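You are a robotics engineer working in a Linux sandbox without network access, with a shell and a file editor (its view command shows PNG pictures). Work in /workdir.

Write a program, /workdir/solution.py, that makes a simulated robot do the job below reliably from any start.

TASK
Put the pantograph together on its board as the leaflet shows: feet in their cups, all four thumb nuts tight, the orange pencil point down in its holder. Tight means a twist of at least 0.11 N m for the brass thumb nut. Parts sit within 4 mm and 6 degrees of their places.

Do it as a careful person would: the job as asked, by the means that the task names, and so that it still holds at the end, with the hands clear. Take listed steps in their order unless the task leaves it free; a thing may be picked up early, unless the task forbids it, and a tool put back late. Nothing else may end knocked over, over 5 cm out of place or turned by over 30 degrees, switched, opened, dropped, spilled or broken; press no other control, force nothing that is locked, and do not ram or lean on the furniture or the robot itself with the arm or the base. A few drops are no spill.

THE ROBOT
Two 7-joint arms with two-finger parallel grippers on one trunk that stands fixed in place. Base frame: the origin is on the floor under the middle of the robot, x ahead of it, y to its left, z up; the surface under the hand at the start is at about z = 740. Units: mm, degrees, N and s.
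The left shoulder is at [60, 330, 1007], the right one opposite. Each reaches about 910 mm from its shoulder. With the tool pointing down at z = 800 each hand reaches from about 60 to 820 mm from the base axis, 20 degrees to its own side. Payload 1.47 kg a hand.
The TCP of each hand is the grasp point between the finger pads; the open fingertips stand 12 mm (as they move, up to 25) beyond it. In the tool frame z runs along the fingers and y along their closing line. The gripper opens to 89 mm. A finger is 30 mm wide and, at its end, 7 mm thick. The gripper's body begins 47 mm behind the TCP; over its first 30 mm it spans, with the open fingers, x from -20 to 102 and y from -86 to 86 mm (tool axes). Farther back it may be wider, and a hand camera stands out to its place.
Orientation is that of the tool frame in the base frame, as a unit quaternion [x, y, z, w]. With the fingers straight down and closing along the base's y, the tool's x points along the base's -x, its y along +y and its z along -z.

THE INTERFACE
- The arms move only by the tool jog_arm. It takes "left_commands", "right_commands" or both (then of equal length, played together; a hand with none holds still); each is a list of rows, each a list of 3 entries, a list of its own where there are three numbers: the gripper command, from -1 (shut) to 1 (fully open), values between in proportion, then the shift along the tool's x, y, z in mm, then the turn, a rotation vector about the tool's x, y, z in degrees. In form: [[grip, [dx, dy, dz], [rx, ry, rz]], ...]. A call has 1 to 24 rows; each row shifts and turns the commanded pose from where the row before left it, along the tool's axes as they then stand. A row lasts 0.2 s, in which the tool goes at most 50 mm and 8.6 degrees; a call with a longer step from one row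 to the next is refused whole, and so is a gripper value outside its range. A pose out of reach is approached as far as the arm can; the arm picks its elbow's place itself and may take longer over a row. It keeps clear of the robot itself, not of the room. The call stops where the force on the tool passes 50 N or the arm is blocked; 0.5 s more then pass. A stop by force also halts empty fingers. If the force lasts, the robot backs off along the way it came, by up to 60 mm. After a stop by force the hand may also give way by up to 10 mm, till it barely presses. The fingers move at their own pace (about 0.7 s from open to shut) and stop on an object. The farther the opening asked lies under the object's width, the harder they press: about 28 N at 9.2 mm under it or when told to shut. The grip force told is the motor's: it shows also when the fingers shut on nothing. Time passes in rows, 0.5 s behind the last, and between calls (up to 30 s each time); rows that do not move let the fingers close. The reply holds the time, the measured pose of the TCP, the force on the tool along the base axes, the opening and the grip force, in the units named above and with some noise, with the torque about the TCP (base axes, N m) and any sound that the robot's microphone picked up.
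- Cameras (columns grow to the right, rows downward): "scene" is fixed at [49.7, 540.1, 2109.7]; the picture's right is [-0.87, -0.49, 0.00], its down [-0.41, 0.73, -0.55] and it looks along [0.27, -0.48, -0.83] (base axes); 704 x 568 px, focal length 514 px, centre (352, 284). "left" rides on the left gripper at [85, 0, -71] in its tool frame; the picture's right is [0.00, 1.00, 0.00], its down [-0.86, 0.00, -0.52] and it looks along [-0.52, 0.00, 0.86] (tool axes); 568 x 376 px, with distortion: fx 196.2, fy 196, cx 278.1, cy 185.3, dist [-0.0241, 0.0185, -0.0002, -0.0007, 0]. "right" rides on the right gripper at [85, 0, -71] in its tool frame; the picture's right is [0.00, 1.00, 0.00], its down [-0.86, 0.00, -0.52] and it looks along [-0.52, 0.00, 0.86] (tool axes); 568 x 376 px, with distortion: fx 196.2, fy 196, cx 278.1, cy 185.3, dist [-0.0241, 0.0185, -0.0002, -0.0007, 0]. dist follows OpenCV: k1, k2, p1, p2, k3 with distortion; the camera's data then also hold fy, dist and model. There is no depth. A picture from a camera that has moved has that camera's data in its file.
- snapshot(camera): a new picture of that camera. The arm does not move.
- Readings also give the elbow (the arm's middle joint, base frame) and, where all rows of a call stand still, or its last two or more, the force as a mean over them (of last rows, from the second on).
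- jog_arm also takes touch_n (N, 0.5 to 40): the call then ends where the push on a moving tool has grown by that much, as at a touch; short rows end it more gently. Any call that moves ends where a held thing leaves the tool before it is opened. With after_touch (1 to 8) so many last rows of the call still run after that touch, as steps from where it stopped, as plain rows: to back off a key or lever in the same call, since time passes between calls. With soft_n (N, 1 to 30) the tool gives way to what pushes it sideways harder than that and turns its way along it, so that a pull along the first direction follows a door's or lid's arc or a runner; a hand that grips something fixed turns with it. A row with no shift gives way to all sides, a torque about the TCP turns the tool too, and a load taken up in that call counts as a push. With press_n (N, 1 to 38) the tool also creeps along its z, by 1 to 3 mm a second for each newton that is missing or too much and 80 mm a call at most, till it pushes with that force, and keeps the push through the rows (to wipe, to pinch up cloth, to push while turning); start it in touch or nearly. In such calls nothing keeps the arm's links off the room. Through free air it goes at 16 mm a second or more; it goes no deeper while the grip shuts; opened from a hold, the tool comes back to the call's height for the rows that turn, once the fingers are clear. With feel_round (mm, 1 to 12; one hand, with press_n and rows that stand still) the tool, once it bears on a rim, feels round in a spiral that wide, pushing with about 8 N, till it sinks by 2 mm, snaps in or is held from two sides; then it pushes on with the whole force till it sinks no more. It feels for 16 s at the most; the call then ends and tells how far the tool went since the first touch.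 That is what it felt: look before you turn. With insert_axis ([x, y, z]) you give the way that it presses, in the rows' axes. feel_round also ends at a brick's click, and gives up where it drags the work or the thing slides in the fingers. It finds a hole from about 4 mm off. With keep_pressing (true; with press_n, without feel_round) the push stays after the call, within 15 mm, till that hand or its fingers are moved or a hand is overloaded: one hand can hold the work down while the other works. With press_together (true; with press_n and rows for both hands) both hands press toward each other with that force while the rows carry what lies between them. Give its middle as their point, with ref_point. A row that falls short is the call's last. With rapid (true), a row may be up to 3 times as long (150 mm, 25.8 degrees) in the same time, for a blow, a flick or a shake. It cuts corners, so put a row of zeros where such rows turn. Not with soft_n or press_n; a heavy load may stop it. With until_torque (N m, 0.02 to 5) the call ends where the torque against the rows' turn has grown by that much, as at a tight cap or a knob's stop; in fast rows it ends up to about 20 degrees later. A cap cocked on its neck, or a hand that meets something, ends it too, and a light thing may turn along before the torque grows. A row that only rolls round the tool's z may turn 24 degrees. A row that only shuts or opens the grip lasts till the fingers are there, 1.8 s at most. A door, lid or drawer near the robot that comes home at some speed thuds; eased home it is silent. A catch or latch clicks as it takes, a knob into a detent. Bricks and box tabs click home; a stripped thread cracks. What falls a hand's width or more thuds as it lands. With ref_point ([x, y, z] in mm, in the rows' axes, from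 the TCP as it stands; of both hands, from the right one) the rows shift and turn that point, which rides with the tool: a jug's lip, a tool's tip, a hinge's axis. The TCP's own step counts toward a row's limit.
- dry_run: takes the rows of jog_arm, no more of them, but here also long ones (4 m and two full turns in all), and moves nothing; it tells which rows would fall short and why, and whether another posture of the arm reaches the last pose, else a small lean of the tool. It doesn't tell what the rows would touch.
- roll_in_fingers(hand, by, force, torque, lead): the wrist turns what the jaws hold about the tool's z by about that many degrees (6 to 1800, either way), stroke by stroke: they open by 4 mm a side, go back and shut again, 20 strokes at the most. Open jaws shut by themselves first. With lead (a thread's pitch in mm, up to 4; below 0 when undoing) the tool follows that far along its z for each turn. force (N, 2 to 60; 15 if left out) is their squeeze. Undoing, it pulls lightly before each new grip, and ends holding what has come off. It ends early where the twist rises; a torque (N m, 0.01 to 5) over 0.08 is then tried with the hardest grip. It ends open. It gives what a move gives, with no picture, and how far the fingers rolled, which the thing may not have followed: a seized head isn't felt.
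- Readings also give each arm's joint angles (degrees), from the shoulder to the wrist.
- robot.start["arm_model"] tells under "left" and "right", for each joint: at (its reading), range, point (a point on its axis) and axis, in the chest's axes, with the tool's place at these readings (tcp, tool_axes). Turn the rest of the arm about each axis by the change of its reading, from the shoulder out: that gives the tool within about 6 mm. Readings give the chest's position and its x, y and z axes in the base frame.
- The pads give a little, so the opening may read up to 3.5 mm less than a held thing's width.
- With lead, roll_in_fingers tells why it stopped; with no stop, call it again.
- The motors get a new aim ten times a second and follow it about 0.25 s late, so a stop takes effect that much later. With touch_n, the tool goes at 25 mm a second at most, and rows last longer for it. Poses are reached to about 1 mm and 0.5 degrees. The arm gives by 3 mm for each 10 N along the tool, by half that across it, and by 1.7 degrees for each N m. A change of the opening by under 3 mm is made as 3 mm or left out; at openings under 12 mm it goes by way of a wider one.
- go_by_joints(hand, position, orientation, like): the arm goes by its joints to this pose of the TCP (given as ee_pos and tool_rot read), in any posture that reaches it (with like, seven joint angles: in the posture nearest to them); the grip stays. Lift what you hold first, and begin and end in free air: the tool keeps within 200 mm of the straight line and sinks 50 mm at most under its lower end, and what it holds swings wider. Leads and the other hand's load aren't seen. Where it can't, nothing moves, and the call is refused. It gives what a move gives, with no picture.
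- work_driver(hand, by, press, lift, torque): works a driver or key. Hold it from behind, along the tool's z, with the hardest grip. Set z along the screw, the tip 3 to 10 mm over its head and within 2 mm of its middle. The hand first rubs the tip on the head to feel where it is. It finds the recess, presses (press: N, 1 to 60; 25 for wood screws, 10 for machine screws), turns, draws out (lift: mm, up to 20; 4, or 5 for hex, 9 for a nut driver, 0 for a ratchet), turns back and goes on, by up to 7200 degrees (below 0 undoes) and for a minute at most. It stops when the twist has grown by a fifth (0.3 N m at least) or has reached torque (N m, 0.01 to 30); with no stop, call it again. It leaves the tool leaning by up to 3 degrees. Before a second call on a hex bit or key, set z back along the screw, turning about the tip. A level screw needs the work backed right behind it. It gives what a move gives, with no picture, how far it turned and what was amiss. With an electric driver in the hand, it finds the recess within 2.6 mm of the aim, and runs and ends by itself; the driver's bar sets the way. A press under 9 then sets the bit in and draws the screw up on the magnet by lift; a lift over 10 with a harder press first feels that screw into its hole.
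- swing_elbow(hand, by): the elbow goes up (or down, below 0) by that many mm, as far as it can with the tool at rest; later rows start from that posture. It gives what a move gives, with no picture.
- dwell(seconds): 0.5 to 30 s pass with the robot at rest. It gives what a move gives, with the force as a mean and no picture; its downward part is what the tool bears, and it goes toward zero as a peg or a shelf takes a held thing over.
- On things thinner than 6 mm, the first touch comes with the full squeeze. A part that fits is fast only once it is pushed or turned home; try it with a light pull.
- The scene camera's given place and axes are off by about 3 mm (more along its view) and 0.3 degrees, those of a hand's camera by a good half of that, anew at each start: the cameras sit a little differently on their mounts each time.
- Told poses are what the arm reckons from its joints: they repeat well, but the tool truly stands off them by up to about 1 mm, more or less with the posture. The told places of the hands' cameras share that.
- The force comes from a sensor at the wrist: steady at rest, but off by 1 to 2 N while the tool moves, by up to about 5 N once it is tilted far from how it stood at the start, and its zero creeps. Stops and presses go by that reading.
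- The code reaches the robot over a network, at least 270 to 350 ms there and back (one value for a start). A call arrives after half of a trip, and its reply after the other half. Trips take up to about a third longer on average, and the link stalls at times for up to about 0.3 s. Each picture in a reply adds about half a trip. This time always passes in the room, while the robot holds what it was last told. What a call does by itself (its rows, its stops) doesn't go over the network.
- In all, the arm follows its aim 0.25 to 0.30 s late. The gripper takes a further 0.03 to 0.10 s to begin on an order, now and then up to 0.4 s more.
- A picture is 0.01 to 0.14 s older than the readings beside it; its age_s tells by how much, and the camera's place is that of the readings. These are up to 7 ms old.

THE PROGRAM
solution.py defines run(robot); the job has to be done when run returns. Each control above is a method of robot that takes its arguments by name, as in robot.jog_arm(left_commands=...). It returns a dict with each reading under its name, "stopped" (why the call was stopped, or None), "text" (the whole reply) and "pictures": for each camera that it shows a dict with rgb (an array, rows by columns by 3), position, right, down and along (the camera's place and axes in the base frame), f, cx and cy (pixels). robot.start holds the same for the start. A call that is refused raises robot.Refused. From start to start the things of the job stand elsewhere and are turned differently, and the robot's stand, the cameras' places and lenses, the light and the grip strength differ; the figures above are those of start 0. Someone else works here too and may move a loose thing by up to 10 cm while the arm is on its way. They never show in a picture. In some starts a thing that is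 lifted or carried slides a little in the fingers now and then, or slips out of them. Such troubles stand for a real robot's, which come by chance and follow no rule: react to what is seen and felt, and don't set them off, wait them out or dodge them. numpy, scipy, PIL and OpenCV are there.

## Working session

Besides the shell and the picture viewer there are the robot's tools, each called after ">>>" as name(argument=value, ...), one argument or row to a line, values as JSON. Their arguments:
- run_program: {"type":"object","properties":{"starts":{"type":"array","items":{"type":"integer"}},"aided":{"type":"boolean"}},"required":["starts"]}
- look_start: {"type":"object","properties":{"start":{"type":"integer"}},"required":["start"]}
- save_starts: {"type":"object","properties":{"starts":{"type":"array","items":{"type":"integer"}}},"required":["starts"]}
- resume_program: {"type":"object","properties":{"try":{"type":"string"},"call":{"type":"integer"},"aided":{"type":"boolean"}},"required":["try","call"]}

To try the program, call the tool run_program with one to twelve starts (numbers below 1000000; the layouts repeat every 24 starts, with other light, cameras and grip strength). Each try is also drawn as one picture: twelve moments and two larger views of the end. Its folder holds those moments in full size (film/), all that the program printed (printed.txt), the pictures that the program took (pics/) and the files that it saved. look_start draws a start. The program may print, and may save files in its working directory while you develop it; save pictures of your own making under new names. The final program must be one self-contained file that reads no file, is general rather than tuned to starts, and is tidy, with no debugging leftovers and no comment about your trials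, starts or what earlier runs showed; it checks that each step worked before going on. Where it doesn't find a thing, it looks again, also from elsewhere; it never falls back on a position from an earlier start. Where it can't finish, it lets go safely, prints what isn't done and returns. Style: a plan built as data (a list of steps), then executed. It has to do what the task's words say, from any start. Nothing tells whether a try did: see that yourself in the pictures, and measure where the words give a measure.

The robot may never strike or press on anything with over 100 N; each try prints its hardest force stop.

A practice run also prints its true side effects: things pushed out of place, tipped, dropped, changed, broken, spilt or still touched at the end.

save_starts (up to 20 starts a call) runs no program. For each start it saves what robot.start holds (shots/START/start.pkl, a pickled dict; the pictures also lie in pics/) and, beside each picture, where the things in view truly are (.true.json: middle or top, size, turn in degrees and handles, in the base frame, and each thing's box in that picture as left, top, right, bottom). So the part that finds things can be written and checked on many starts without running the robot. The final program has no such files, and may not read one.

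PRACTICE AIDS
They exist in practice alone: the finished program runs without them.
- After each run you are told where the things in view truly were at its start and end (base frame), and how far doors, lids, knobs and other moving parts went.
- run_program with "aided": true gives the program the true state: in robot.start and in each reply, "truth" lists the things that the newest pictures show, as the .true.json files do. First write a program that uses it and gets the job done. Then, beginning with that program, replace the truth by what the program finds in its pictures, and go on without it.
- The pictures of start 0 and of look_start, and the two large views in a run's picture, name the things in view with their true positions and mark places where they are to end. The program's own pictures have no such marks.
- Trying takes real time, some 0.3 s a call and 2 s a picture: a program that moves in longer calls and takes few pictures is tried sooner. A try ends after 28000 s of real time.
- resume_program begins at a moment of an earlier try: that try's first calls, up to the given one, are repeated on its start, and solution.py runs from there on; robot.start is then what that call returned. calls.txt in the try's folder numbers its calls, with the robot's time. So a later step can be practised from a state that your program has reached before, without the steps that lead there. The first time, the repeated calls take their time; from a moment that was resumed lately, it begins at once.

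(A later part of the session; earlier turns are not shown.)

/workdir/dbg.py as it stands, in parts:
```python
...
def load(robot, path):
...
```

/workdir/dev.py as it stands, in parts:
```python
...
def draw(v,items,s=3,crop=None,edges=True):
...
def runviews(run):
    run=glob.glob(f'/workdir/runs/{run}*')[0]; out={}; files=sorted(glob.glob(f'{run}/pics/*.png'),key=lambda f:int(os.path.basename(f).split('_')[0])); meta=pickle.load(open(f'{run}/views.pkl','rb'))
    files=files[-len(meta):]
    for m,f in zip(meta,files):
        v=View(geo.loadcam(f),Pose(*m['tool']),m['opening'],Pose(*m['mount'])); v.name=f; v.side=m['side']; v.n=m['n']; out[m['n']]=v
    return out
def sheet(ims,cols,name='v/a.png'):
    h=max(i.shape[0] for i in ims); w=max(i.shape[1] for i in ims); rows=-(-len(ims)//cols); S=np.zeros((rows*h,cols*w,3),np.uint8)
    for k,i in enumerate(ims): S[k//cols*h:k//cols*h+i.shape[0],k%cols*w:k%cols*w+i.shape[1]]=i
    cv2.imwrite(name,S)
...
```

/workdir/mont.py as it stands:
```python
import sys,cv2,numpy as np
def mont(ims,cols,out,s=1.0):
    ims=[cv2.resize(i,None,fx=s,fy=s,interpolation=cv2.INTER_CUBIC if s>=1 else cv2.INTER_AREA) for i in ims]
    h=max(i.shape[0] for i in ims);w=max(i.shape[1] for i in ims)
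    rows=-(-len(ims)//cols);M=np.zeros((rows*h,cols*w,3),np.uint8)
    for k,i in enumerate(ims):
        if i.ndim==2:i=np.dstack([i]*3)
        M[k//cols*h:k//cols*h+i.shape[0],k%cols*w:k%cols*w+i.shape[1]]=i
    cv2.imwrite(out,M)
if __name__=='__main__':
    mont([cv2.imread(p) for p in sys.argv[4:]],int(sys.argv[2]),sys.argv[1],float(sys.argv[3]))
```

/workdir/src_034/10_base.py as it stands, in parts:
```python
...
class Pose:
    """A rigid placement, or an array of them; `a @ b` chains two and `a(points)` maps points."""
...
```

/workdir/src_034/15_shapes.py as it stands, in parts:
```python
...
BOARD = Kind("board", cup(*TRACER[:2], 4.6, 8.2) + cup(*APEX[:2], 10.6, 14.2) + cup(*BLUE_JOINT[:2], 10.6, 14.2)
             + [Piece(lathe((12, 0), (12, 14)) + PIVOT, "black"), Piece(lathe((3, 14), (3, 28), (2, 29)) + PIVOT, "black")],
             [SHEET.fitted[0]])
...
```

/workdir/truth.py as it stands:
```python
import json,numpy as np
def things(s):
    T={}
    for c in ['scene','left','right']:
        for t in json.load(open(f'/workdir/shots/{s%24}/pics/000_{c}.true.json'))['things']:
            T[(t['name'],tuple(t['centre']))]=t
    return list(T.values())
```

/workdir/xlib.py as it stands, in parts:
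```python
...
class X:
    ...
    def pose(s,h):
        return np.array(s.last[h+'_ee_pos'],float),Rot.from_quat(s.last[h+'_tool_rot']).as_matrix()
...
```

```bash
cd /workdir; cat src/70_nuts.py; cat dev.py t22.py t23.py t24.py dbg.py plan.sh build.sh ed.py
```

```text
# ---------------------------------------------------------------- the nuts

PITCH, NUT_WIDTH = 1.0, 23.6
NUT_HOME, THREAD_START, STUD_TOUCH = 19.0, 25.0, 31.0
SNUG, TIGHT, ENOUGH = 0.09, 0.15, 0.2
GIVE = 0.25


def on_stud(bar, x, height):
    """The pose of a nut over the stud at `x`, that high above the middle of the bar."""
    return Pose(bar([x, 0.0, 0.0]) + UP * height)


def feel_stud(hold, place):
    """Touches the stud's top with the nut's collar, to learn how far along the line of sight the nut sits in the fingers.

    Tells whether the nut has gone onto the stud by itself.
    """
    arm, tool = hold.arm, hold.tool_for(place)
    arm.settle(tool.shifted(4.0 * tool.R[:, 1]).raised(STUD_TOUCH - THREAD_START + 7.0))
    height = THREAD_START + arm.lower(tool.p[2] - 1.0) - tool.p[2]
    note("feel", height - STUD_TOUCH, arm.force, unit(place.p - tool(CAMERA_IN_TOOL)))
    if height > STUD_TOUCH + 6.5:
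        raise Trouble("something is in the way over the stud")
    if height < THREAD_START + 1.5:
        return True
    sight, early = unit(place.p - tool(CAMERA_IN_TOOL)), height - STUD_TOUCH
    aside = sight * [1, 1, 0] * (early - np.clip(early, -0.8, 0.8)) / max(-sight[2], 0.5)
    hold.pose = hold.pose.shifted(tool.R.T @ (aside - early * UP))
    arm.move(arm.aim.raised(3.0))
    return False


def start_nut(bench, kind, x, doubt):
    if (kind, x) in bench.fitted and any(nut_on_stud(bench, kind, x, look) for look in range(2)):
        return
    bench.seated = [thing for thing in bench.seated if thing is not bench.fitted.get((kind, x))]
    place = on_stud(bench.where(kind), x, THREAD_START)
    thing = bench.fitted[kind, x] = bench.loose_nut(place.p, doubt)
    planned = bench.fetch(thing, place, doubt)
    hold = bench.hold
    shift = bench.board_shift(bench.sight_over(planned.raised(24.0), 26.0)) or Pose()
    note("shift", shift(place.p) - place.p)
    place = Pose(shift(place.p), planned.R)
    hold.arm.move(hold.tool_for(place).raised(24.0))
    if not feel_stud(hold, place) and not hold.arm.insert(hold.tool_for(place), STUD_TOUCH - THREAD_START, 1.2):
        raise Trouble("the nut does not go onto its stud")
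    bench.let_go()


def nut_on_stud(bench, kind, x, look, highest=THREAD_START + 3.0):
    """Whether pictures show the nut on its stud, no higher than that."""
    thing = bench.fitted[kind, x]
    views = bench.inspect(on_stud(bench.where(kind), x, NUT_HOME).p, NUT_LOOKS[look])
    views = [view.without([nut for nut in bench.nuts if nut is not thing]) for view in views]
    guesses = [on_stud(bench.where(kind), x, height) for height in (NUT_HOME, THREAD_START, STUD_TOUCH)]
    pose, share = best_fit(NUT, guesses, views, (2, 2, 3, 0, 0, 0))
    miss = pose.p - on_stud(bench.where(kind), x, 0.0).p
    note("nut_on_stud", kind.name, x, share, miss)
    if share < 0.35 or np.linalg.norm(miss[:2]) > 4.0 or not NUT_HOME - 2.5 < miss[2] < highest:
        return False
    bench.seat(thing, pose)
    return True


def nut_down(bench, kind, x, look):
    return nut_on_stud(bench, kind, x, look, NUT_HOME + 2.5)


def best_stroke(bench, thing, home, doubt):
    """The longest easy turn of a hand round a nut: the hand, the grip's number, the nut's first yaw and the angle."""
    grips, relief, step = GRIPS[NUT], bench.relief(thing), 8.0
    among = np.flatnonzero(grips.tools.R[:, 2, 2] < -0.5)
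    prices = grips.prices[among] + 5.0 * abs(grips.tools.R[among, 0, 2]) + (grips.tools[among].inverse().p[:, 0] / 6.0) ** 2
    prices += doubt * bench.chance.random(len(among))
    best = (np.inf,)
    for side in SHOULDER:
        yaws = bearing(home.p - SHOULDER[side]) + np.arange(144.0, -145.0, -step)
        tools = stack([flat(*home.p, yaw) for yaw in yaws])[:, None] @ grips.tools[among]
        worst = awkwardness(side, tools, grips.openings[among], relief, 24.0) + prices
        for count in range(1, len(yaws)):
            worst = np.maximum(worst[:-1], worst[1:])
            first, grip = np.unravel_index(worst.argmin(), worst.shape)
            best = min(best, (worst.min() + 700.0 / (count * step), side, among[grip], yaws[first], count * step))
    if not np.isfinite(best[0]) or best[-1] < 32.0:
        raise Trouble("no hand can turn the nut")
    return best[1:]


def screw_path(arm, held, angle, step):
    """Tool poses that turn the nut that far clockwise, following its thread."""
    return [arm.aim @ held @ flat(0.0, 0.0, -PITCH * part / 360.0, -part) @ held.inverse()
            for part in np.linspace(0.0, angle, math.ceil(abs(angle) / step) + 1)[1:]]


def twist_on(arm, held):
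    """The torque on the tool about the nut's axis."""
    return (arm.torque - np.cross(arm.tool.R @ held.p / 1000.0, arm.force))[2]


def idle_twist(arm, held):
    total = 0.0
    for _ in range(2):
        arm.rest()
        total += twist_on(arm, held)
    return total / 2.0


def draw_tight(arm, held, span, opening):
    """Turns the nut on in small steps while its twist grows, and lets go of it; gives the highest twist."""
    zero, highest = idle_twist(arm, held), 0.0
    arm.grip(0.0)
    for turned in np.arange(4.0, min(span, 60.0), 4.0):
        arm.follow(screw_path(arm, held, 4.0, 4.0))
        twist = twist_on(arm, held) - zero
        note("  twist", turned, twist, arm.force, arm.opening)
        highest = max(highest, twist)
        if twist > ENOUGH or twist < highest - 0.06 > SNUG or turned > 20.0 and highest < 0.06:
            break
    arm.grip(opening)
    return highest + zero - idle_twist(arm, held)


def stroke(arm, held, span, near_end, opening):
    """Turns the nut once by the span; gives whether it ran freely, and its side forces at the start and at the end."""
    idle = arm.force
    if abs(arm.grip(0.0) - NUT_WIDTH) > 2.0:
        raise Trouble("the fingers did not close on the nut as they should")
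    across = arm.tool.R[:, 1]
    early = across * (across @ (arm.force - idle))
    a = (arm.tool @ held).p; t = twist_on(arm, held)
    free = arm.follow(screw_path(arm, held, span, 4.0 if near_end else 8.0), until_torque=SNUG if near_end else ENOUGH)
    loaded = arm.force
    note("turn", arm.opening, a, (arm.tool @ held).p, early, twist_on(arm, held) - t, free, arm.joints.round())
    arm.grip(opening)
    return free, early * [1, 1, 0], (loaded - arm.force) * [1, 1, 0]


def tighten_nut(bench, kind, x, doubt):
    """Runs the nut down stroke by stroke. Side forces would walk the board away, so each stroke's path gives in to them."""
    if doubt:
        start_nut(bench, kind, x, doubt)
        if not nut_on_stud(bench, kind, x, 0):
            raise Trouble("the nut is not on its stud")
    thing, grips = bench.fitted[kind, x], GRIPS[NUT]
    home = Pose((*thing.pose.p[:2], bench.where(kind).p[2] + NUT_HOME))
    side, number, yaw, span = best_stroke(bench, thing, home, doubt)
    note("stroke", side, grips.tools[number].inverse(), yaw, span)
    arm, held, opening = bench.arm(side), grips.tools[number].inverse(), grips.openings[number]
    high = thing.pose.p[2] - home.p[2]
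    thing.pose = flat(*thing.pose.p, yaw)
    bench.reach(arm, thing, grips.tools[number], opening, bench.look_from(side, thing.pose.p, NUT_LOOKS[0][::2]), [])
    first, leverage = arm.tool.raised(-high), np.linalg.pinv(np.eye(3) - turn(-span * UP))
    left = high / PITCH * 360.0
    while left > -900.0:
        free, early, late = stroke(arm, held, span, left < span + 450.0, opening)
        note("  late", late, held.p, left)
        if free:
            first = first.shifted(GIVE * early)
            held = held.shifted(first.R.T @ leverage @ (GIVE * (late - early)))
        start = first.raised(max(left - span * free, 0.0) * PITCH / 360.0)
        left -= max(arm.swing_back(start, held), 15.0)
        if not free:
            twist = draw_tight(arm, held, span, opening)
            note("tight", twist, left)
            if twist > TIGHT:
                return arm.withdraw(opening)
            left -= arm.swing_back(start, held)
    raise Trouble("the nut does not get tight")
import glob,json,os,sys,time
exec(''.join(open(f).read() for f in sorted(glob.glob('/workdir/src/[0-4]*.py'))))
import geo
from truth import things
from mont import mont
NOM=Pose(CAMERA_IN_TOOL,np.array([[0,1,0],[-.8558,0,-.5173],[-.5173,0,.8558]]).T)
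def loadview(p,opening=89):
    c=geo.loadcam(p); cam=Pose(c['position'],Rotation.from_matrix(np.array([c['right'],c['down'],c['along']]).T).as_matrix())
    v=View(c,cam@NOM.inverse(),opening); v.name=p; v.side='left' if 'left' in p else 'right'; return v
def dataset(run):
    f=sorted(glob.glob(f'{run}/pics/*.png'))[3:]; p=f'{run}/shots.json'
    if os.path.exists(p): tags=[t[0] for t in json.load(open(p))]
    else: tags=['survey' if geo.loadcam(q)['position'][2]>1030 else '?' for q in f]
    out=[]
    for t,q in zip(tags,f): v=loadview(q); v.tag=t; out.append(v)
    return out
def draw(v,items,s=3,crop=None,edges=True):
    im=cv2.resize(np.clip(v.rgb*(0.6+0.4*v.free[...,None]),0,255).astype(np.uint8)[:,:,::-1],None,fx=s,fy=s,interpolation=cv2.INTER_CUBIC)
    for kind,pose in items:
        for pc,P,px,N in v.outlines(kind,pose):
            for q in px: cv2.circle(im,tuple(np.round((q+.5)*s-.5).astype(int).tolist()),1 if s>3 else 0,(255,0,255),-1)
            if edges:
                for q,w in zip(*v.edges(pc,kind.tone,px,N,2)):
                    if w>.25: cv2.circle(im,tuple(np.round((q+.5)*s-.5).astype(int).tolist()),1 if s>3 else 0,(255,255,0),-1)
    if crop is not None:
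        c=v.project(crop[0]); r=crop[1]; im=cv2.getRectSubPix(im,(2*r*s,2*r*s),tuple(map(float,c*s)))
    return im
np.set_printoptions(precision=2,suppress=True,linewidth=200)
RUNS=sorted(glob.glob('/workdir/runs/00[78]_start*'))
def calibrated(run):
    s=int(run.split('start')[1]); V=dataset(run); t=[t for t in things(s) if t['name']=='pantograph board'][0]; B=flat(*t['centre'][:2],752,t['yaw'])
    for side in('left','right'): B,_,_=fit(BOARD,B,[v for v in V if v.side==side],(2,2,0,0,0,.5),(5,3,2,1.5),mount=(1.5,1.5,2,.2,.2,.2))
    return s,V,B
def truepose(s,k):
    t=[t for t in things(s) if t['name'].split()[0]==k.name.split()[0]][0]
    return flat(*t['centre'],t['yaw'])@Pose([0,0,-{RED:2,GREEN:2,BLUE:-3,YELLOW:0}[k]])
def truescene(s):
    T=things(s); D={}
    for t in T: D.setdefault(t['name'].split()[0],[]).append(t)
    b=D['pantograph'][0] if D['pantograph'][0]['name'].endswith('board') else D['pantograph'][1]
    S=dict(board=Thing(BOARD,flat(*b['centre'][:2],752,b['yaw'])))
    for k in (RED,GREEN,BLUE,YELLOW):
        p=truepose(s,k); t=D[k.name.split()[0]][0]
        if t['tilt']>60: p=Pose(np.array(t['centre'])+[0,3,0],p.R)@spun([-t['tilt'],0,0])
        elif t['tilt']>2: p=p@spun([0,(1 if k is GREEN else -1)*t['tilt'],0])
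        S[k.name.split()[0]]=Thing(k,p)
    j=D.get('jumbo',[dict(centre=[704,325,801],yaw=-101)])[0]; S['pencil']=Thing(PENCIL,Pose([*j['centre'][:2],749]))
    S['lt']=Thing(STAND_TRAY,flat(*j['centre'][:2],749,j['yaw']+90)@Pose([0,-60,0]))
    u=D.get('upper',[None])[0]; S['rt']=Thing(RACK_TRAY,flat(*u['centre'][:2],749,u['yaw']+90) if u else Pose([*S['yellow'].pose.p[:2],749],S['yellow'].pose.R))
    for i,t in enumerate(D['brass']):
        loc=S['rt'].pose.inverse()(t['centre']); out=S['rt'].pose.R@([np.sign(loc[0]),0,0] if abs(loc[0])-140>abs(loc[1])-90 else [0,np.sign(loc[1]),0])
        S[f'n{i}']=Thing(NUT,Pose(t['centre'],turn(np.cross(UP,out)*t['tilt']))@Pose([0,0,2]))
    return S
def between(a,b,z): return flat(*((a+b)/2)[:2],z,bearing(b-a))
import pickle
def runviews(run):
    run=glob.glob(f'/workdir/runs/{run}*')[0]; out={}; files=sorted(glob.glob(f'{run}/pics/*.png'),key=lambda f:int(os.path.basename(f).split('_')[0])); meta=pickle.load(open(f'{run}/views.pkl','rb'))
    files=files[-len(meta):]
    for m,f in zip(meta,files):
        v=View(geo.loadcam(f),Pose(*m['tool']),m['opening'],Pose(*m['mount'])); v.name=f; v.side=m['side']; v.n=m['n']; out[m['n']]=v
    return out
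def sheet(ims,cols,name='v/a.png'):
    h=max(i.shape[0] for i in ims); w=max(i.shape[1] for i in ims); rows=-(-len(ims)//cols); S=np.zeros((rows*h,cols*w,3),np.uint8)
    for k,i in enumerate(ims): S[k//cols*h:k//cols*h+i.shape[0],k%cols*w:k%cols*w+i.shape[1]]=i
    cv2.imwrite(name,S)
def raw(v,s=1,crop=None):
    im=cv2.resize(np.clip(v.rgb,0,255).astype(np.uint8)[:,:,::-1],None,fx=s,fy=s,interpolation=cv2.INTER_CUBIC)
    if crop is not None:
        c=v.project(crop[0]); r=crop[1]; im=cv2.getRectSubPix(im,(2*r*s,2*r*s),tuple(map(float,c*s)))
    cv2.putText(im,str(getattr(v,'n','')),(4,16),0,.5,(0,255,255),1); return im
def state(run,name):
    st=pickle.load(open(glob.glob(f'/workdir/runs/{run}/{name}.pkl')[0],'rb')); Q=lambda p: None if p is None else Pose(*p)
    S={k.name.split()[0]:Thing(k,Q(st['parts'][k.name])) for k in (RED,GREEN,BLUE,YELLOW,PENCIL)}
    S['board']=Thing(BOARD,Q(st['board'])); S['lt']=Thing(STAND_TRAY,Q(st['trays'][0])); S['rt']=Thing(RACK_TRAY,Q(st['trays'][1]))
    for i,p in enumerate(st['nuts']): S[f'n{i}']=Thing(NUT,Q(p))
    return {k:t for k,t in S.items() if t.pose},st['backdrop']
import glob
exec(open('dev.py').read().replace('[0-4]*.py','[0-8]*.py'))
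def note(*a): pass
def mk(run,name):
    S,bd=state(run,name); b=Bench.__new__(Bench); b.backdrop=bd; b.board=S['board']; b.trays=[S['lt'],S['rt']]
    b.parts={t.kind:t for k,t in S.items() if t.kind in (RED,GREEN,BLUE,YELLOW,PENCIL)}; b.nuts=[t for t in S.values() if t.kind is NUT]
    b.seated=[b.board]+[b.parts[k] for k in (RED,GREEN,BLUE,YELLOW)]; b.things={BOARD:b.board,**b.parts}; return b
if __name__=='__main__':
  b=mk('027_start16','s4'); th=min(b.nuts,key=lambda n:np.linalg.norm(n.pose.p-[660,-235,760]))
  V=runviews('030_start16'); W=runviews('031_start16')
  for vs in ([W[n] for n in (11,12,13)],[W[n] for n in (20,21,22)],[W[n] for n in (37,38,39)],[V[n] for n in (23,24,25)]):
    th.pose=None; print(b.nut_spots(vs)); th.pose=Pose([715,197,755.]); th.pose=b.search(th,vs); print(th.pose.p,th.pose.tilt)
    rel=b.relief(th); print([np.isfinite(GRIPS[NUT].costs(s,th.pose,rel)[0]).sum() for s in SHOULDER])
  side,start,shift=best_push(th,b.relief(),b.relief(th),np.random.rand(24)); print(side,start([0,0,25]),angles_of(start.R),shift)
  th.pose=None; b.nuts=[]; print(b.nut_spots([W[n] for n in range(3,11)]))
from dev import *
import sys
for run in sorted(glob.glob('runs/03[4]_start*')+glob.glob('runs/027_start*')):
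    st=pickle.load(open(run+'/s0.pkl','rb'))
    print(run[5:],*[(s[0],np.round(m[0],1),turn_of(m[1]).round(2)) for s,m in st['mounts'].items()], [l.split(' s ')[1][:4] for l in open(run+'/log.txt') if 'fit survey' in l])
from dev import *
import sys
MS=(2, 2, 3, 0.25, 0.25, 0.25); BS=(3, 3, 0.3, 0, 0, 1)
OUT=Kind('o',[p for p in BOARD.fitted if not p.hole])
def fresh(run,side):
    V=runviews(run); ns=(3,4,5,6,14,15,16) if side=='left' else (7,8,9,10,11,12,13)
    return [V[n] for n in ns]
def A(B,own): return fit(BOARD,B,own,BS,(6,4,3,2,1.5),MS)
def chain(stages):
    def f(B,own):
        M=Pose()
        for kind,reaches in stages:
            B,s,m=fit(kind,B,own,BS,reaches,MS); M=M@m
        return B,s,M
    return f
ways=dict(A=A, long=chain([(BOARD,(8,8,6,6,4,4,3,2,1.5))]), outer=chain([(OUT,(8,8,6,4)),(BOARD,(4,3,2,1.5))]), twice=chain([(BOARD,(6,4,3)),(BOARD,(6,4,3,2,1.5))]))
for run in sys.argv[1:]:
    st=pickle.load(open(f'runs/{run}/s0.pkl','rb')); B=Pose(*st['board']).shifted([1.0,-1,0])
    for side in ('left','right'):
        for k,w in ways.items():
            own=fresh(run,side); b,s,m=w(B,own)
            per=[fit(BOARD,b,[v],(0.01,0,0,0,0,0),(1.5,))[1] for v in own]
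            print(run,side,k,round(s,2),b.p,m.p.round(1),turn_of(m.R),np.array(per))


import time, pickle, traceback
np.set_printoptions(precision=2, suppress=True, linewidth=250)
LOG = open('log.txt', 'a', buffering=1); T0 = time.time(); STATE = dict(calls=0, clock=0, pics=2)
def short(x):
    if isinstance(x, Pose): return f'<{x.p.round(1)} y{x.yaw:.1f} t{x.tilt:.1f}>' if x.p.ndim == 1 else '<poses>'
    if isinstance(x, (float, np.floating)): return f'{x:.2f}'
    if isinstance(x, (tuple, list)): return '(' + ' '.join(map(short, x)) + ')' if len(x) < 7 else '[..]'
    if isinstance(x, Thing): return x.kind.name
    if isinstance(x, Kind): return x.name
    if isinstance(x, Arm): return x.side
    if isinstance(x, np.ndarray): return str(x) if x.size < 13 else '[.]'
    return str(x) if isinstance(x, (str, int, bool, type(None), np.integer, np.bool_, np.str_)) else '.'
def note(*a): print(f'[{time.time()-T0:.0f}s c{STATE["calls"]} p{STATE["pics"]}]', *map(short, a), file=LOG)
def traced(owner, name, args=True):
    f = getattr(owner, name) if owner else globals()[name]
    def g(*a, **k):
        try: r = f(*a, **k)
        except Trouble as e: note(name, 'TROUBLE', str(e)); raise
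        note(name, *(a[1 if owner else 0:] if args else ()), '->', r); return r
    setattr(owner, name, g) if owner else globals().__setitem__(name, g)
_read = Arm.read
def read(self, reply):
    _read(self, reply); STATE['clock'] = reply.get('clock')
    if reply.get('stopped') and 'as was asked' not in str(reply['stopped']) and 'amount asked' not in str(reply['stopped']): note('STOP', self.side, reply['stopped'][:70])
    if 'sound' in reply['text'].lower() or 'heard' in reply['text'].lower(): note('SOUND', [l for l in reply['text'].splitlines() if 'sound' in l.lower() or 'heard' in l.lower()])
    if abs(self.joints[4]) > 100 or self.joints[5] < 3 or abs(self.joints[6]) > 170: note('JOINTS', self.side, self.joints.round())
    print(STATE['calls'], self.side[0], self.tool.p.round(), angles_of(self.tool.R).round(), 'J', self.joints.round(), 'E', np.round(reply[self.side + '_elbow']), 'P', np.round(posture(self.side, self.tool)), 'w', self.opening, 'F', self.force, self.torque, file=JLOG)
JLOG = open('joints.txt', 'a', buffering=1)
Arm.read = read
VIEWS = []
_look = Arm.look
def look(self):
    v = _look(self); STATE['pics'] += 1; v.n = STATE['pics']
    VIEWS.append(dict(n=v.n, side=self.side, tool=(self.tool.p, self.tool.R), opening=self.opening, mount=(self.mount.p, self.mount.R))); pickle.dump(VIEWS, open('views.pkl', 'wb')); return v
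Arm.look = look
FITS = []
_fit = fit
def fit(kind, pose, views, slack, *a, **k):
    r = _fit(kind, pose, views, slack, *a, **k)
    import sys
    who = sys._getframe(1).f_code.co_name
    if who not in ('best_fit', '<listcomp>', 'find_board', 'find_trays'):
        note('  fit', who, kind, [v.n for v in views][:6], 's', r[1], r[0], 'd', (pose.inverse() @ r[0]).p, turn_of(pose.R.T @ r[0].R))
    return r
class Counting:
    def __init__(self, robot): self._r = robot
    def __getattr__(self, n):
        f = getattr(self._r, n)
        if n in ('start', 'Refused'): return f
        def g(*a, **k):
            STATE['calls'] += 1; return f(*a, **k)
        return g
for n in ('pick', 'put_down', 'locate', 'nut_spots', 'review', 'recover'): traced(Bench, n)
_gauge = Hold.gauge
def gauge(self, views):
    before = self.pose
    try: _gauge(self, views)
    finally: note('gauge', self.thing, self.pose, 'd', self.pose.p - before.p, turn_of(self.pose.R @ before.R.T), 'w', self.arm.opening, 'tool', angles_of(self.arm.tool.R).round())
Hold.gauge = gauge
traced(Grips, 'relay', False)
for n in ('find_bar', 'find_pencil', 'find_nut'): traced(None, n)
def P_(p): return None if p is None else (p.p, p.R)
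def save(bench, name='state'):
    pickle.dump(dict(parts={k.name: P_(t.pose) for k, t in bench.parts.items()}, board=P_(bench.board.pose), trays=[P_(t.pose) for t in bench.trays],
        nuts=[P_(t.pose) for t in bench.nuts], backdrop=bench.backdrop, mounts={s: P_(a.mount) for s, a in bench.arms.items()}, calls=STATE['calls'],
        parked=set(bench.parked), seated=[t in bench.seated for t in [*bench.parts.values(),*bench.nuts]], fitted={(k.name,x):bench.nuts.index(n) for (k,x),n in bench.fitted.items()}, asked={s: a.asked for s, a in bench.arms.items()}), open(name + '.pkl', 'wb')); note('SAVED', name)
def load(robot, path):
    import glob, zlib, base64
    st = pickle.loads(zlib.decompress(base64.b64decode(path))); bench = Bench(robot); Q = lambda p: None if p is None else Pose(*p)
    for k, t in bench.parts.items(): t.pose = Q(st['parts'][k.name])
    bench.board.pose = Q(st['board']); bench.trays = [Thing(k, Q(p)) for k, p in zip((STAND_TRAY, RACK_TRAY), st['trays'])]
    bench.nuts = [Thing(NUT, Q(p)) for p in st['nuts']]; bench.backdrop = st['backdrop']; bench.parked = st.get('parked', set())
    bench.fitted = {({k.name: k for k in bench.parts}[k], x): bench.nuts[i] for (k, x), i in st.get('fitted', {}).items()}
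    bench.seated += [t for t, s in zip([*bench.parts.values(),*bench.nuts], st.get('seated', [1,1,1,1])) if s]
    for s, a in bench.arms.items(): a.mount = Q(st['mounts'][s]); a.asked = st.get('asked', {}).get(s, 89.0)
    return bench
def guarded(f):
    def run(robot):
        try: f(Counting(robot))
        except Exception as e: print(repr(e)[:200]); print(traceback.format_exc(), file=LOG)
    return run
#!/bin/bash
# plan.sh "python list of step numbers" [resume]: dev build that runs those steps of the plan, saving the state after each
cd /workdir
cat > x9.py <<PY

@guarded
def run(robot):
    bench = load(robot, SAVED) if "$2" else Bench(robot)
    plan = [FIRST_STEP]
    for n in $1:
        if n and len(plan) == 1: plan += assembly_steps(bench.board.pose)
        wrong = carry_out(robot, bench, plan[n]); note('STEP', n, plan[n].words, wrong, STATE['clock'])
        if wrong: print(n, wrong); break
        bench.arms['left'].rest(); save(bench, f's{n}')
    bench.recover()
    for side in SHOULDER: bench.park(side)
PY
if [ -n "$2" ]; then ./build.sh src/90_plan.py dbg.py st.py x9.py; else ./build.sh src/90_plan.py dbg.py x9.py; fi
#!/bin/bash
# build.sh [experiment.py]  -> solution.py
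cd /workdir
if [ -n "$1" ]; then cat src/[0-8]*.py "$@" > solution.py; else cat src/*.py > solution.py; fi
python3 -m py_compile solution.py && wc -l solution.py
def sub(f,a,b,n=1):
    f=[g for g in __import__('glob').glob('/workdir/src/'+f+'*.py')+[f] if __import__('os').path.exists(g)][0]
    s=open(f).read(); assert s.count(a)==n,(f,a,s.count(a)); open(f,'w').write(s.replace(a,b))
def between(f,a,b,new):
    f=[g for g in __import__('glob').glob('/workdir/src/'+f+'*.py')+[f] if __import__('os').path.exists(g)][0]
    s=open(f).read(); i=s.index(a); j=len(s) if b is None else s.index(b,i+1); open(f,'w').write(s[:i]+new+s[j:])
```

```bash
cd /workdir; grep -nE "fit survey|inspect|check|seat |RETRY|STEP" runs/034_start31/log.txt | head -50 | cut -c1-230; python3 t23.py | cut -c1-200; cat runs/034_start31/pics/*left.json | head -c 900; ls runs/034_start31/pics | head -40 | tr '\n' ' '
```

```text
1:[89s c40 p13]   fit survey board (7 8 9 10 11 12) s 0.91 <[664.  118.6 752. ] y-87.3 t0.0> d [-1.04 -0.8  -0.03] [ 0.    0.   -0.08]
2:[117s c50 p16]   fit survey board (3 4 5 6 14 15) s 0.65 <[662.3 119.5 752. ] y-87.4 t0.0> d [-0.92 -1.75  0.02] [ 0.    0.   -0.01]
9:[125s c50 p16] STEP 0 find the board and the parts None 88.40
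23:[240s c89 p24] seat red bar [0. 0. 0.] 1.01 (0.65 2.51) [-0.18 -0.13  1.91] [ 0.3 -0.6 -0.1] [0.1  0.   0.07]
25:[266s c101 p27] inspect [-0.49 -3.84 -0.  ] -0.31
27:[266s c101 p27] check red bar 0.65 1.80 0.41 [-110.55   -1.72    0.41  109.45   -1.47   -0.19] [2.03 3.25 2.34]
28:[266s c101 p27] STEP 1 set the red bar in its place None 183.80
53:[474s c173 p41] seat green bar [0. 0. 0.] 0.86 (0.99 2.70) [-0.31 -0.36  0.86] [ 0.1 -0.5  0.6] [0.07 0.08 0.02]
56:[511s c183 p42] seat green bar [-1.    0.83 -0.  ] 4.07 (1.85 4.60) [-0.57  0.07  4.57] [ 0.3 -1.1  0.5] [ 0.   -0.06 -0.01]
59:[548s c193 p43] seat green bar [ 1.   -0.83  0.  ] 1.17 (0.94 1.29) [-0.38 -0.04  1.17] [-0.4  0.   0.9] [0.06 0.11 0.02]
61:[578s c205 p46] inspect [1.3  2.89 0.  ] 0.12
63:[578s c205 p46] check green bar 0.61 2.09 3.21 [-53.09   0.84   3.21  56.91   0.84   2.61] [-0.58 -1.32  0.14]
65:[596s c214 p49] inspect [-1.09  0.96  0.  ] -0.13
67:[596s c214 p49] check green bar 0.66 2.03 1.61 [-53.    -0.36   1.61  57.    -0.14   1.4 ] [ 0.02 -0.59  1.09]
68:[596s c214 p49] STEP 2 set the green bar in its place None 367.60
83:[718s c254 p57] seat blue bar [ 0. -0.  0.] -0.52 (0.63 1.72) [ 0.71  0.09 -0.52] [ 0.  -0.3  2.7] [ 0.21 -0.19  0.03]
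85:[751s c268 p60] inspect [ 2.7   0.31 -0.  ] 0.34
87:[751s c268 p60] check blue bar 0.81 4.22 0.58 [-110.75    0.26    0.58  109.2    -4.14   -0.43] [-0.06 -1.05  0.19]
89:[769s c277 p63] inspect [-0.02 -0.22 -0.  ] -0.05
91:[769s c277 p63] check blue bar 0.80 3.39 0.98 [-109.91    0.84    0.98  110.04   -3.39   -0.5 ] [0. 0. 0.]
92:[769s c277 p63] STEP 3 set the blue bar in its place None 477.60
107:[879s c316 p71] seat yellow bar [0. 0. 0.] 0.16 (0.70 1.63) [-0.43  0.17  0.06] [-0.2 -0.4  1.3] [-0.03  0.03 -0.01]
109:[915s c329 p74] inspect [-0.89 -0.92 -0.  ] -0.22
111:[915s c329 p74] check yellow bar 0.47 2.00 10.52 [-53.3   -0.65   9.11  56.69  -1.08  10.52] [-0.36 -0.78  1.09]
113:[935s c338 p77] inspect [-1.09  1.12 -0.  ] -0.03
115:[935s c338 p77] check yellow bar 0.51 3.60 8.46 [-53.78  -1.93   3.97  56.12  -3.42   8.46] [-0.7  -0.87  0.69]
116:[935s c338 p77] RETRY set the yellow bar in its place the pictures do not show it done
123:[983s c359 p81] RETRY set the yellow bar in its place the fingers did not close on the yellow bar as they should
135:[1108s c415 p93] RETRY set the yellow bar in its place the fingers did not close on the yellow bar as they should
142:[1169s c437 p97] RETRY set the yellow bar in its place the fingers did not close on the yellow bar as they should
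149:[1226s c459 p101] RETRY set the yellow bar in its place the fingers did not close on the yellow bar as they should
161:[1355s c517 p113] RETRY set the yellow bar in its place the fingers did not close on the yellow bar as they should
168:[1406s c539 p117] RETRY set the yellow bar in its place the fingers did not close on the yellow bar as they should
175:[1462s c559 p121] RETRY set the yellow bar in its place the fingers did not close on the yellow bar as they should
187:[1581s c613 p133] RETRY set the yellow bar in its place the fingers did not close on the yellow bar as they should
194:[1645s c636 p137] RETRY set the yellow bar in its place the fingers did not close on the yellow bar as they should
201:[1708s c661 p141] RETRY set the yellow bar in its place the fingers did not close on the yellow bar as they should
213:[1835s c712 p153] RETRY set the yellow bar in its place the fingers did not close on the yellow bar as they should
220:[1882s c732 p157] RETRY set the yellow bar in its place the fingers did not close on the yellow bar as they should
227:[1941s c754 p161] RETRY set the yellow bar in its place the fingers did not close on the yellow bar as they should
228:[1941s c754 p161] STEP 4 set the yellow bar in its place the fingers did not close on the yellow bar as they should 1275.50
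027_start10 ('l', array([ 0.5, -0.1, -1.6]), array([ 0.01,  0.  , -0.12])) ('r', array([0.5, 1.6, 1.6]), array([-0.18,  0.17, -0.09])) ['0.90', '0.92']
027_start12 ('l', array([1.9, 1.4, 0.5]), array([ 0.02, -0.1 , -0.01])) ('r', array([ 0.8,  0.6, -2.5]), array([ 0.18,  0.13, -0.12])) ['0.92', '0.93']
027_start13 ('l', array([ 0.9, -0. , -2.6]), array([-0.09, -0.04,  0.06])) ('r', array([-0. , -0.8, -4.5]), array([-0.05, -0.18,  0.23])) ['0.89', '0.92']
027_start16 ('l', array([0.7, 0.2, 0. ]), array([-0.22, -0.24,  0.08])) ('r', array([-0. ,  1.2,  2.6]), array([ 0.  , -0.02, -0.02])) ['0.93', '0.91']
027_start19 ('l', array([ 2.1, -0.2,  1.6]), array([-0.03,  0.07, -0.03])) ('r', array([-1.7,  1. ,  2.6]), array([ 0.35,  0.15, -0.26])) ['0.92', '0.79']
027_start2 ('l', array([1.2, 0.8, 1.3]), array([-0.12,  0.17,  0.1 ])) ('r', array([ 0.2, -0.7, -0.2]), array([-0.09,  0.16, -0.08])) ['0.92', '0.92']
027_start21 ('l', array([1. , 1.3, 3.5]), array([-0.  , -0.24,  0.16])) ('r', array([-1.5, -0.6,  1.1]), array([0.02, 0.11, 0.02])) ['0.88', '0.93']
027_start22 ('l', array([2.1, 1.2, 0.2]), array([ 0.08, -0.04,  0.01])) ('r', array([-0.9,  0.5,  2.6]), array([-0.32,  0.07, -0.11])) ['0.93', '0.84']
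027_start6 ('l', array([0.7, 0. , 0.5]), array([0.07, 0.04, 0.16])) ('r', array([ 0.9, -2.4,  3.1]), array([-0.18,  0.06,  0.04])) ['0.92', '0.91']
027_start9 ('l', array([1.5, 0.1, 1.5]), array([-0.13,  0.06, -0.14])) ('r', array([-1.9,  0.9,  2.1]), array([ 0.01,  0.03, -0.13])) ['0.92', '0.94']
034_start15 ('l', array([0.5, 2.1, 0.8]), array([0.07, 0.21, 0.12])) ('r', array([ 1.6,  0.8, -0.5]), array([-0.1 ,  0.1 ,  0.19])) ['0.92', '0.86']
034_start17 ('l', array([-0.7,  0.1, -1.2]), array([ 0.07,  0.  , -0.21])) ('r', array([ 0.5, -0.7,  0.2]), array([-0.18, -0.06,  0.09])) ['0.90', '0.93']
034_start20 ('l', array([ 1.2,  0.8, -1.1]), array([ 0.16, -0.09,  0.25])) ('r', array([0.4, 0.7, 0.1]), array([-0.09, -0.15,  0.12])) ['0.92', '0.92']
034_start25 ('l', array([0.7, 0.9, 0.8]), array([ 0.09, -0.01,  0.  ])) ('r', array([ 1.2, -2. , -3.7]), array([ 0.01,  0.22, -0.16])) ['0.90', '0.93']
034_start31 ('l', array([ 3.2,  0.4, -1.9]), array([-0.76, -0.43,  0.33])) ('r', array([-1.2,  0.3, -1.5]), array([-0.11,  0.14,  0.03])) ['0.91', '0.65']
034_start35 ('l', array([-0. ,  0.9,  1.2]), array([ 0.18, -0.31, -0.13])) ('r', array([ 2. , -0.4,  0. ]), array([ 0.12, -0.01, -0.15])) ['0.90', '0.91']
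034_start36 ('l', array([ 0.7,  1.8, -3. ]), array([ 0.02, -0.16, -0.05])) ('r', array([0.1, 0.5, 0.8]), array([0.05, 0.1 , 0.01])) ['0.91', '0.92']
034_start38 ('l', array([0.9, 0.1, 3.8]), array([ 0.23, -0.13, -0.03])) ('r', array([ 0.5, -0.4, -2.1]), array([-0.01,  0.14, -0.16])) ['0.92', '0.92']
034_start47 ('l', array([ 0. ,  0.6, -1.3]), array([-0.08, -0.  ,  0.04])) ('r', array([-0.8, -0.2, -2.8]), array([-0.03,  0.15, -0.23])) ['0.90', '0.94']
034_start51 ('l', array([1.5, 1.1, 1.1]), array([-0.16, -0.18,  0.1 ])) ('r', array([ 0.7, -0.8,  1.2]), array([-0.07,  0.08, -0.07])) ['0.91', '0.87']
034_start53 ('l', array([0.2, 0.2, 1.9]), array([ 0.02, -0.13, -0.25])) ('r', array([ 1.5, -0.6,  5.8]), array([-0.11, -0.06, -0.1 ])) ['0.91', '0.94']
034_start54 ('l', array([ 0.4,  0.1, -0.5]), array([-0.16, -0.05, -0.17])) ('r', array([ 0.7, -0.2,  2.2]), array([-0.03,  0.16,  0.02])) ['0.94', '0.92']
{"position": [359.7, 132.0, 1122.5], "right": [-0.0027, 1.0, -0.0033], "down": [0.8592, 0.004, 0.5116], "along": [0.5116, -0.0015, -0.8592], "f": 196.2, "cx": 278.1, "cy": 185.3, "fy": 196.0, "dist": [-0.0241, 0.0185, -0.0002, -0.0007, 0], "model": "radial", "age_s": 0.033}{"position": [582.0, 419.6, 1050.7], "right": [0.0038, -1.0, 0.0001], "down": [-1.0, -0.0038, -0.002], "along": [0.0021, -0.0001, -1.0], "f": 196.2, "cx": 278.1, "cy": 185.3, "fy": 196.0, "dist": [-0.0241, 0.0185, -0.0002, -0.0007, 0], "model": "radial", "age_s": 0.042}{"position": [721.7, 399.6, 1050.5], "right": [0.0002, -1.0, -0.0039], "down": [-1.0, -0.0001, -0.0038], "along": [0.0038, 0.0039, -1.0], "f": 196.2, "cx": 278.1, "cy": 185.3, "fy": 196.0, "dist": [-0.0241, 0.0185, -0.0002, -0.0007, 0], "model": "radial", "age_s": 0.03}{"position": [722.6, 129.6, 1050.4], "right": [-0.001, -1.0, -0.0055], "down":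 [-1.0, 000_left.json 000_left.png 000_right.json 000_right.png 000_scene.json 000_scene.png 007_left.json 007_left.png 011_left.json 011_left.png 015_left.json 015_left.png 018_left.json 018_left.png 024_right.json 024_right.png 028_right.json 028_right.png 032_right.json 032_right.png 035_right.json 035_right.png 041_right.json 041_right.png 045_right.json 045_right.png 049_right.json 049_right.png 054_left.json 054_left.png 059_left.json 059_left.png 063_left.json 063_left.png 069_left.json 069_left.png 073_left.json 073_left.png 077_left.json 077_left.png 
```

```bash
cd /workdir; for r in runs/034_start*; do python3 - "$r" <<'E'
import json,sys
r=sys.argv[1]
o=[]
for s in('left','right'):
    j=json.load(open(f'{r}/pics/000_{s}.json')); o.append((j['f'],j.get('fy'),j['cx'],j['cy'],j.get('dist')))
print(r[5:],o)
E
done; ls runs/034_start31; cat runs/034_start31/calls.txt | sed -n 45,62p | cut -c1-200
cat > t26.py <<'E'
from dev import *
V=runviews('034_start31'); st=pickle.load(open('runs/034_start31/s0.pkl','rb'))
B=Pose(*st['board']); print(B.p,B.yaw)
t=[t for t in things(31%24) if t['name']=='pantograph board'][0]; print(t)
M=Pose(*st['mounts']['left'])
ims=[]
for n in (14,15,16,5):
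    v=V[n]; v.pose=v.pose@M
    ims.append(draw(v,[(BOARD,B)],s=3,crop=(B([-50,0,0]),140),edges=False))
sheet(ims,2)
E
python3 t26.py
```

```text
034_start15 [(196.2, 196.0, 278.1, 185.3, [-0.0241, 0.0185, -0.0002, -0.0007, 0]), (196.2, 196.0, 278.1, 185.3, [-0.0241, 0.0185, -0.0002, -0.0007, 0])]
034_start17 [(196.2, 196.0, 278.1, 185.3, [-0.0241, 0.0185, -0.0002, -0.0007, 0]), (196.2, 196.0, 278.1, 185.3, [-0.0241, 0.0185, -0.0002, -0.0007, 0])]
034_start20 [(196.2, 196.0, 278.1, 185.3, [-0.0241, 0.0185, -0.0002, -0.0007, 0]), (196.2, 196.0, 278.1, 185.3, [-0.0241, 0.0185, -0.0002, -0.0007, 0])]
034_start25 [(196.2, 196.0, 278.1, 185.3, [-0.0241, 0.0185, -0.0002, -0.0007, 0]), (196.2, 196.0, 278.1, 185.3, [-0.0241, 0.0185, -0.0002, -0.0007, 0])]
034_start31 [(196.2, 196.0, 278.1, 185.3, [-0.0241, 0.0185, -0.0002, -0.0007, 0]), (196.2, 196.0, 278.1, 185.3, [-0.0241, 0.0185, -0.0002, -0.0007, 0])]
034_start35 [(196.2, 196.0, 278.1, 185.3, [-0.0241, 0.0185, -0.0002, -0.0007, 0]), (196.2, 196.0, 278.1, 185.3, [-0.0241, 0.0185, -0.0002, -0.0007, 0])]
034_start36 [(196.2, 196.0, 278.1, 185.3, [-0.0241, 0.0185, -0.0002, -0.0007, 0]), (196.2, 196.0, 278.1, 185.3, [-0.0241, 0.0185, -0.0002, -0.0007, 0])]
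034_start38 [(196.2, 196.0, 278.1, 185.3, [-0.0241, 0.0185, -0.0002, -0.0007, 0]), (196.2, 196.0, 278.1, 185.3, [-0.0241, 0.0185, -0.0002, -0.0007, 0])]
034_start47 [(196.2, 196.0, 278.1, 185.3, [-0.0241, 0.0185, -0.0002, -0.0007, 0]), (196.2, 196.0, 278.1, 185.3, [-0.0241, 0.0185, -0.0002, -0.0007, 0])]
034_start51 [(196.2, 196.0, 278.1, 185.3, [-0.0241, 0.0185, -0.0002, -0.0007, 0]), (196.2, 196.0, 278.1, 185.3, [-0.0241, 0.0185, -0.0002, -0.0007, 0])]
034_start53 [(196.2, 196.0, 278.1, 185.3, [-0.0241, 0.0185, -0.0002, -0.0007, 0]), (196.2, 196.0, 278.1, 185.3, [-0.0241, 0.0185, -0.0002, -0.0007, 0])]
034_start54 [(196.2, 196.0, 278.1, 185.3, [-0.0241, 0.0185, -0.0002, -0.0007, 0]), (196.2, 196.0, 278.1, 185.3, [-0.0241, 0.0185, -0.0002, -0.0007, 0])]
calls.txt
film
film.png
joints.txt
log.txt
pics
printed.txt
s0.pkl
s1.pkl
s2.pkl
s3.pkl
solution.py
views.pkl
45 81.5 s jog_arm
46 82.8 s dwell
47 83.2 s snapshot
48 87.0 s jog_arm
49 88.4 s dwell
50 88.7 s snapshot
51 98.2 s dwell
52 103.9 s jog_arm
53 105.2 s dwell
54 105.5 s snapshot
55 109.4 s jog_arm
56 110.7 s dwell
57 111.1 s snapshot
58 114.5 s jog_arm
59 115.8 s dwell
60 116.2 s snapshot
61 119.1 s jog_arm
62 122.0 s jog_arm
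[662.25 119.45 752.  ] -87.35864315058453
{'name': 'pantograph board', 'centre': [664.0, 119.0, 760.0], 'size': [380.0, 250.0, 41.0], 'yaw': -87.0, 'tilt': 0, 'foot_top_z': [740.0, 781.0], 'box': [384, 103, 584, 234]}
```

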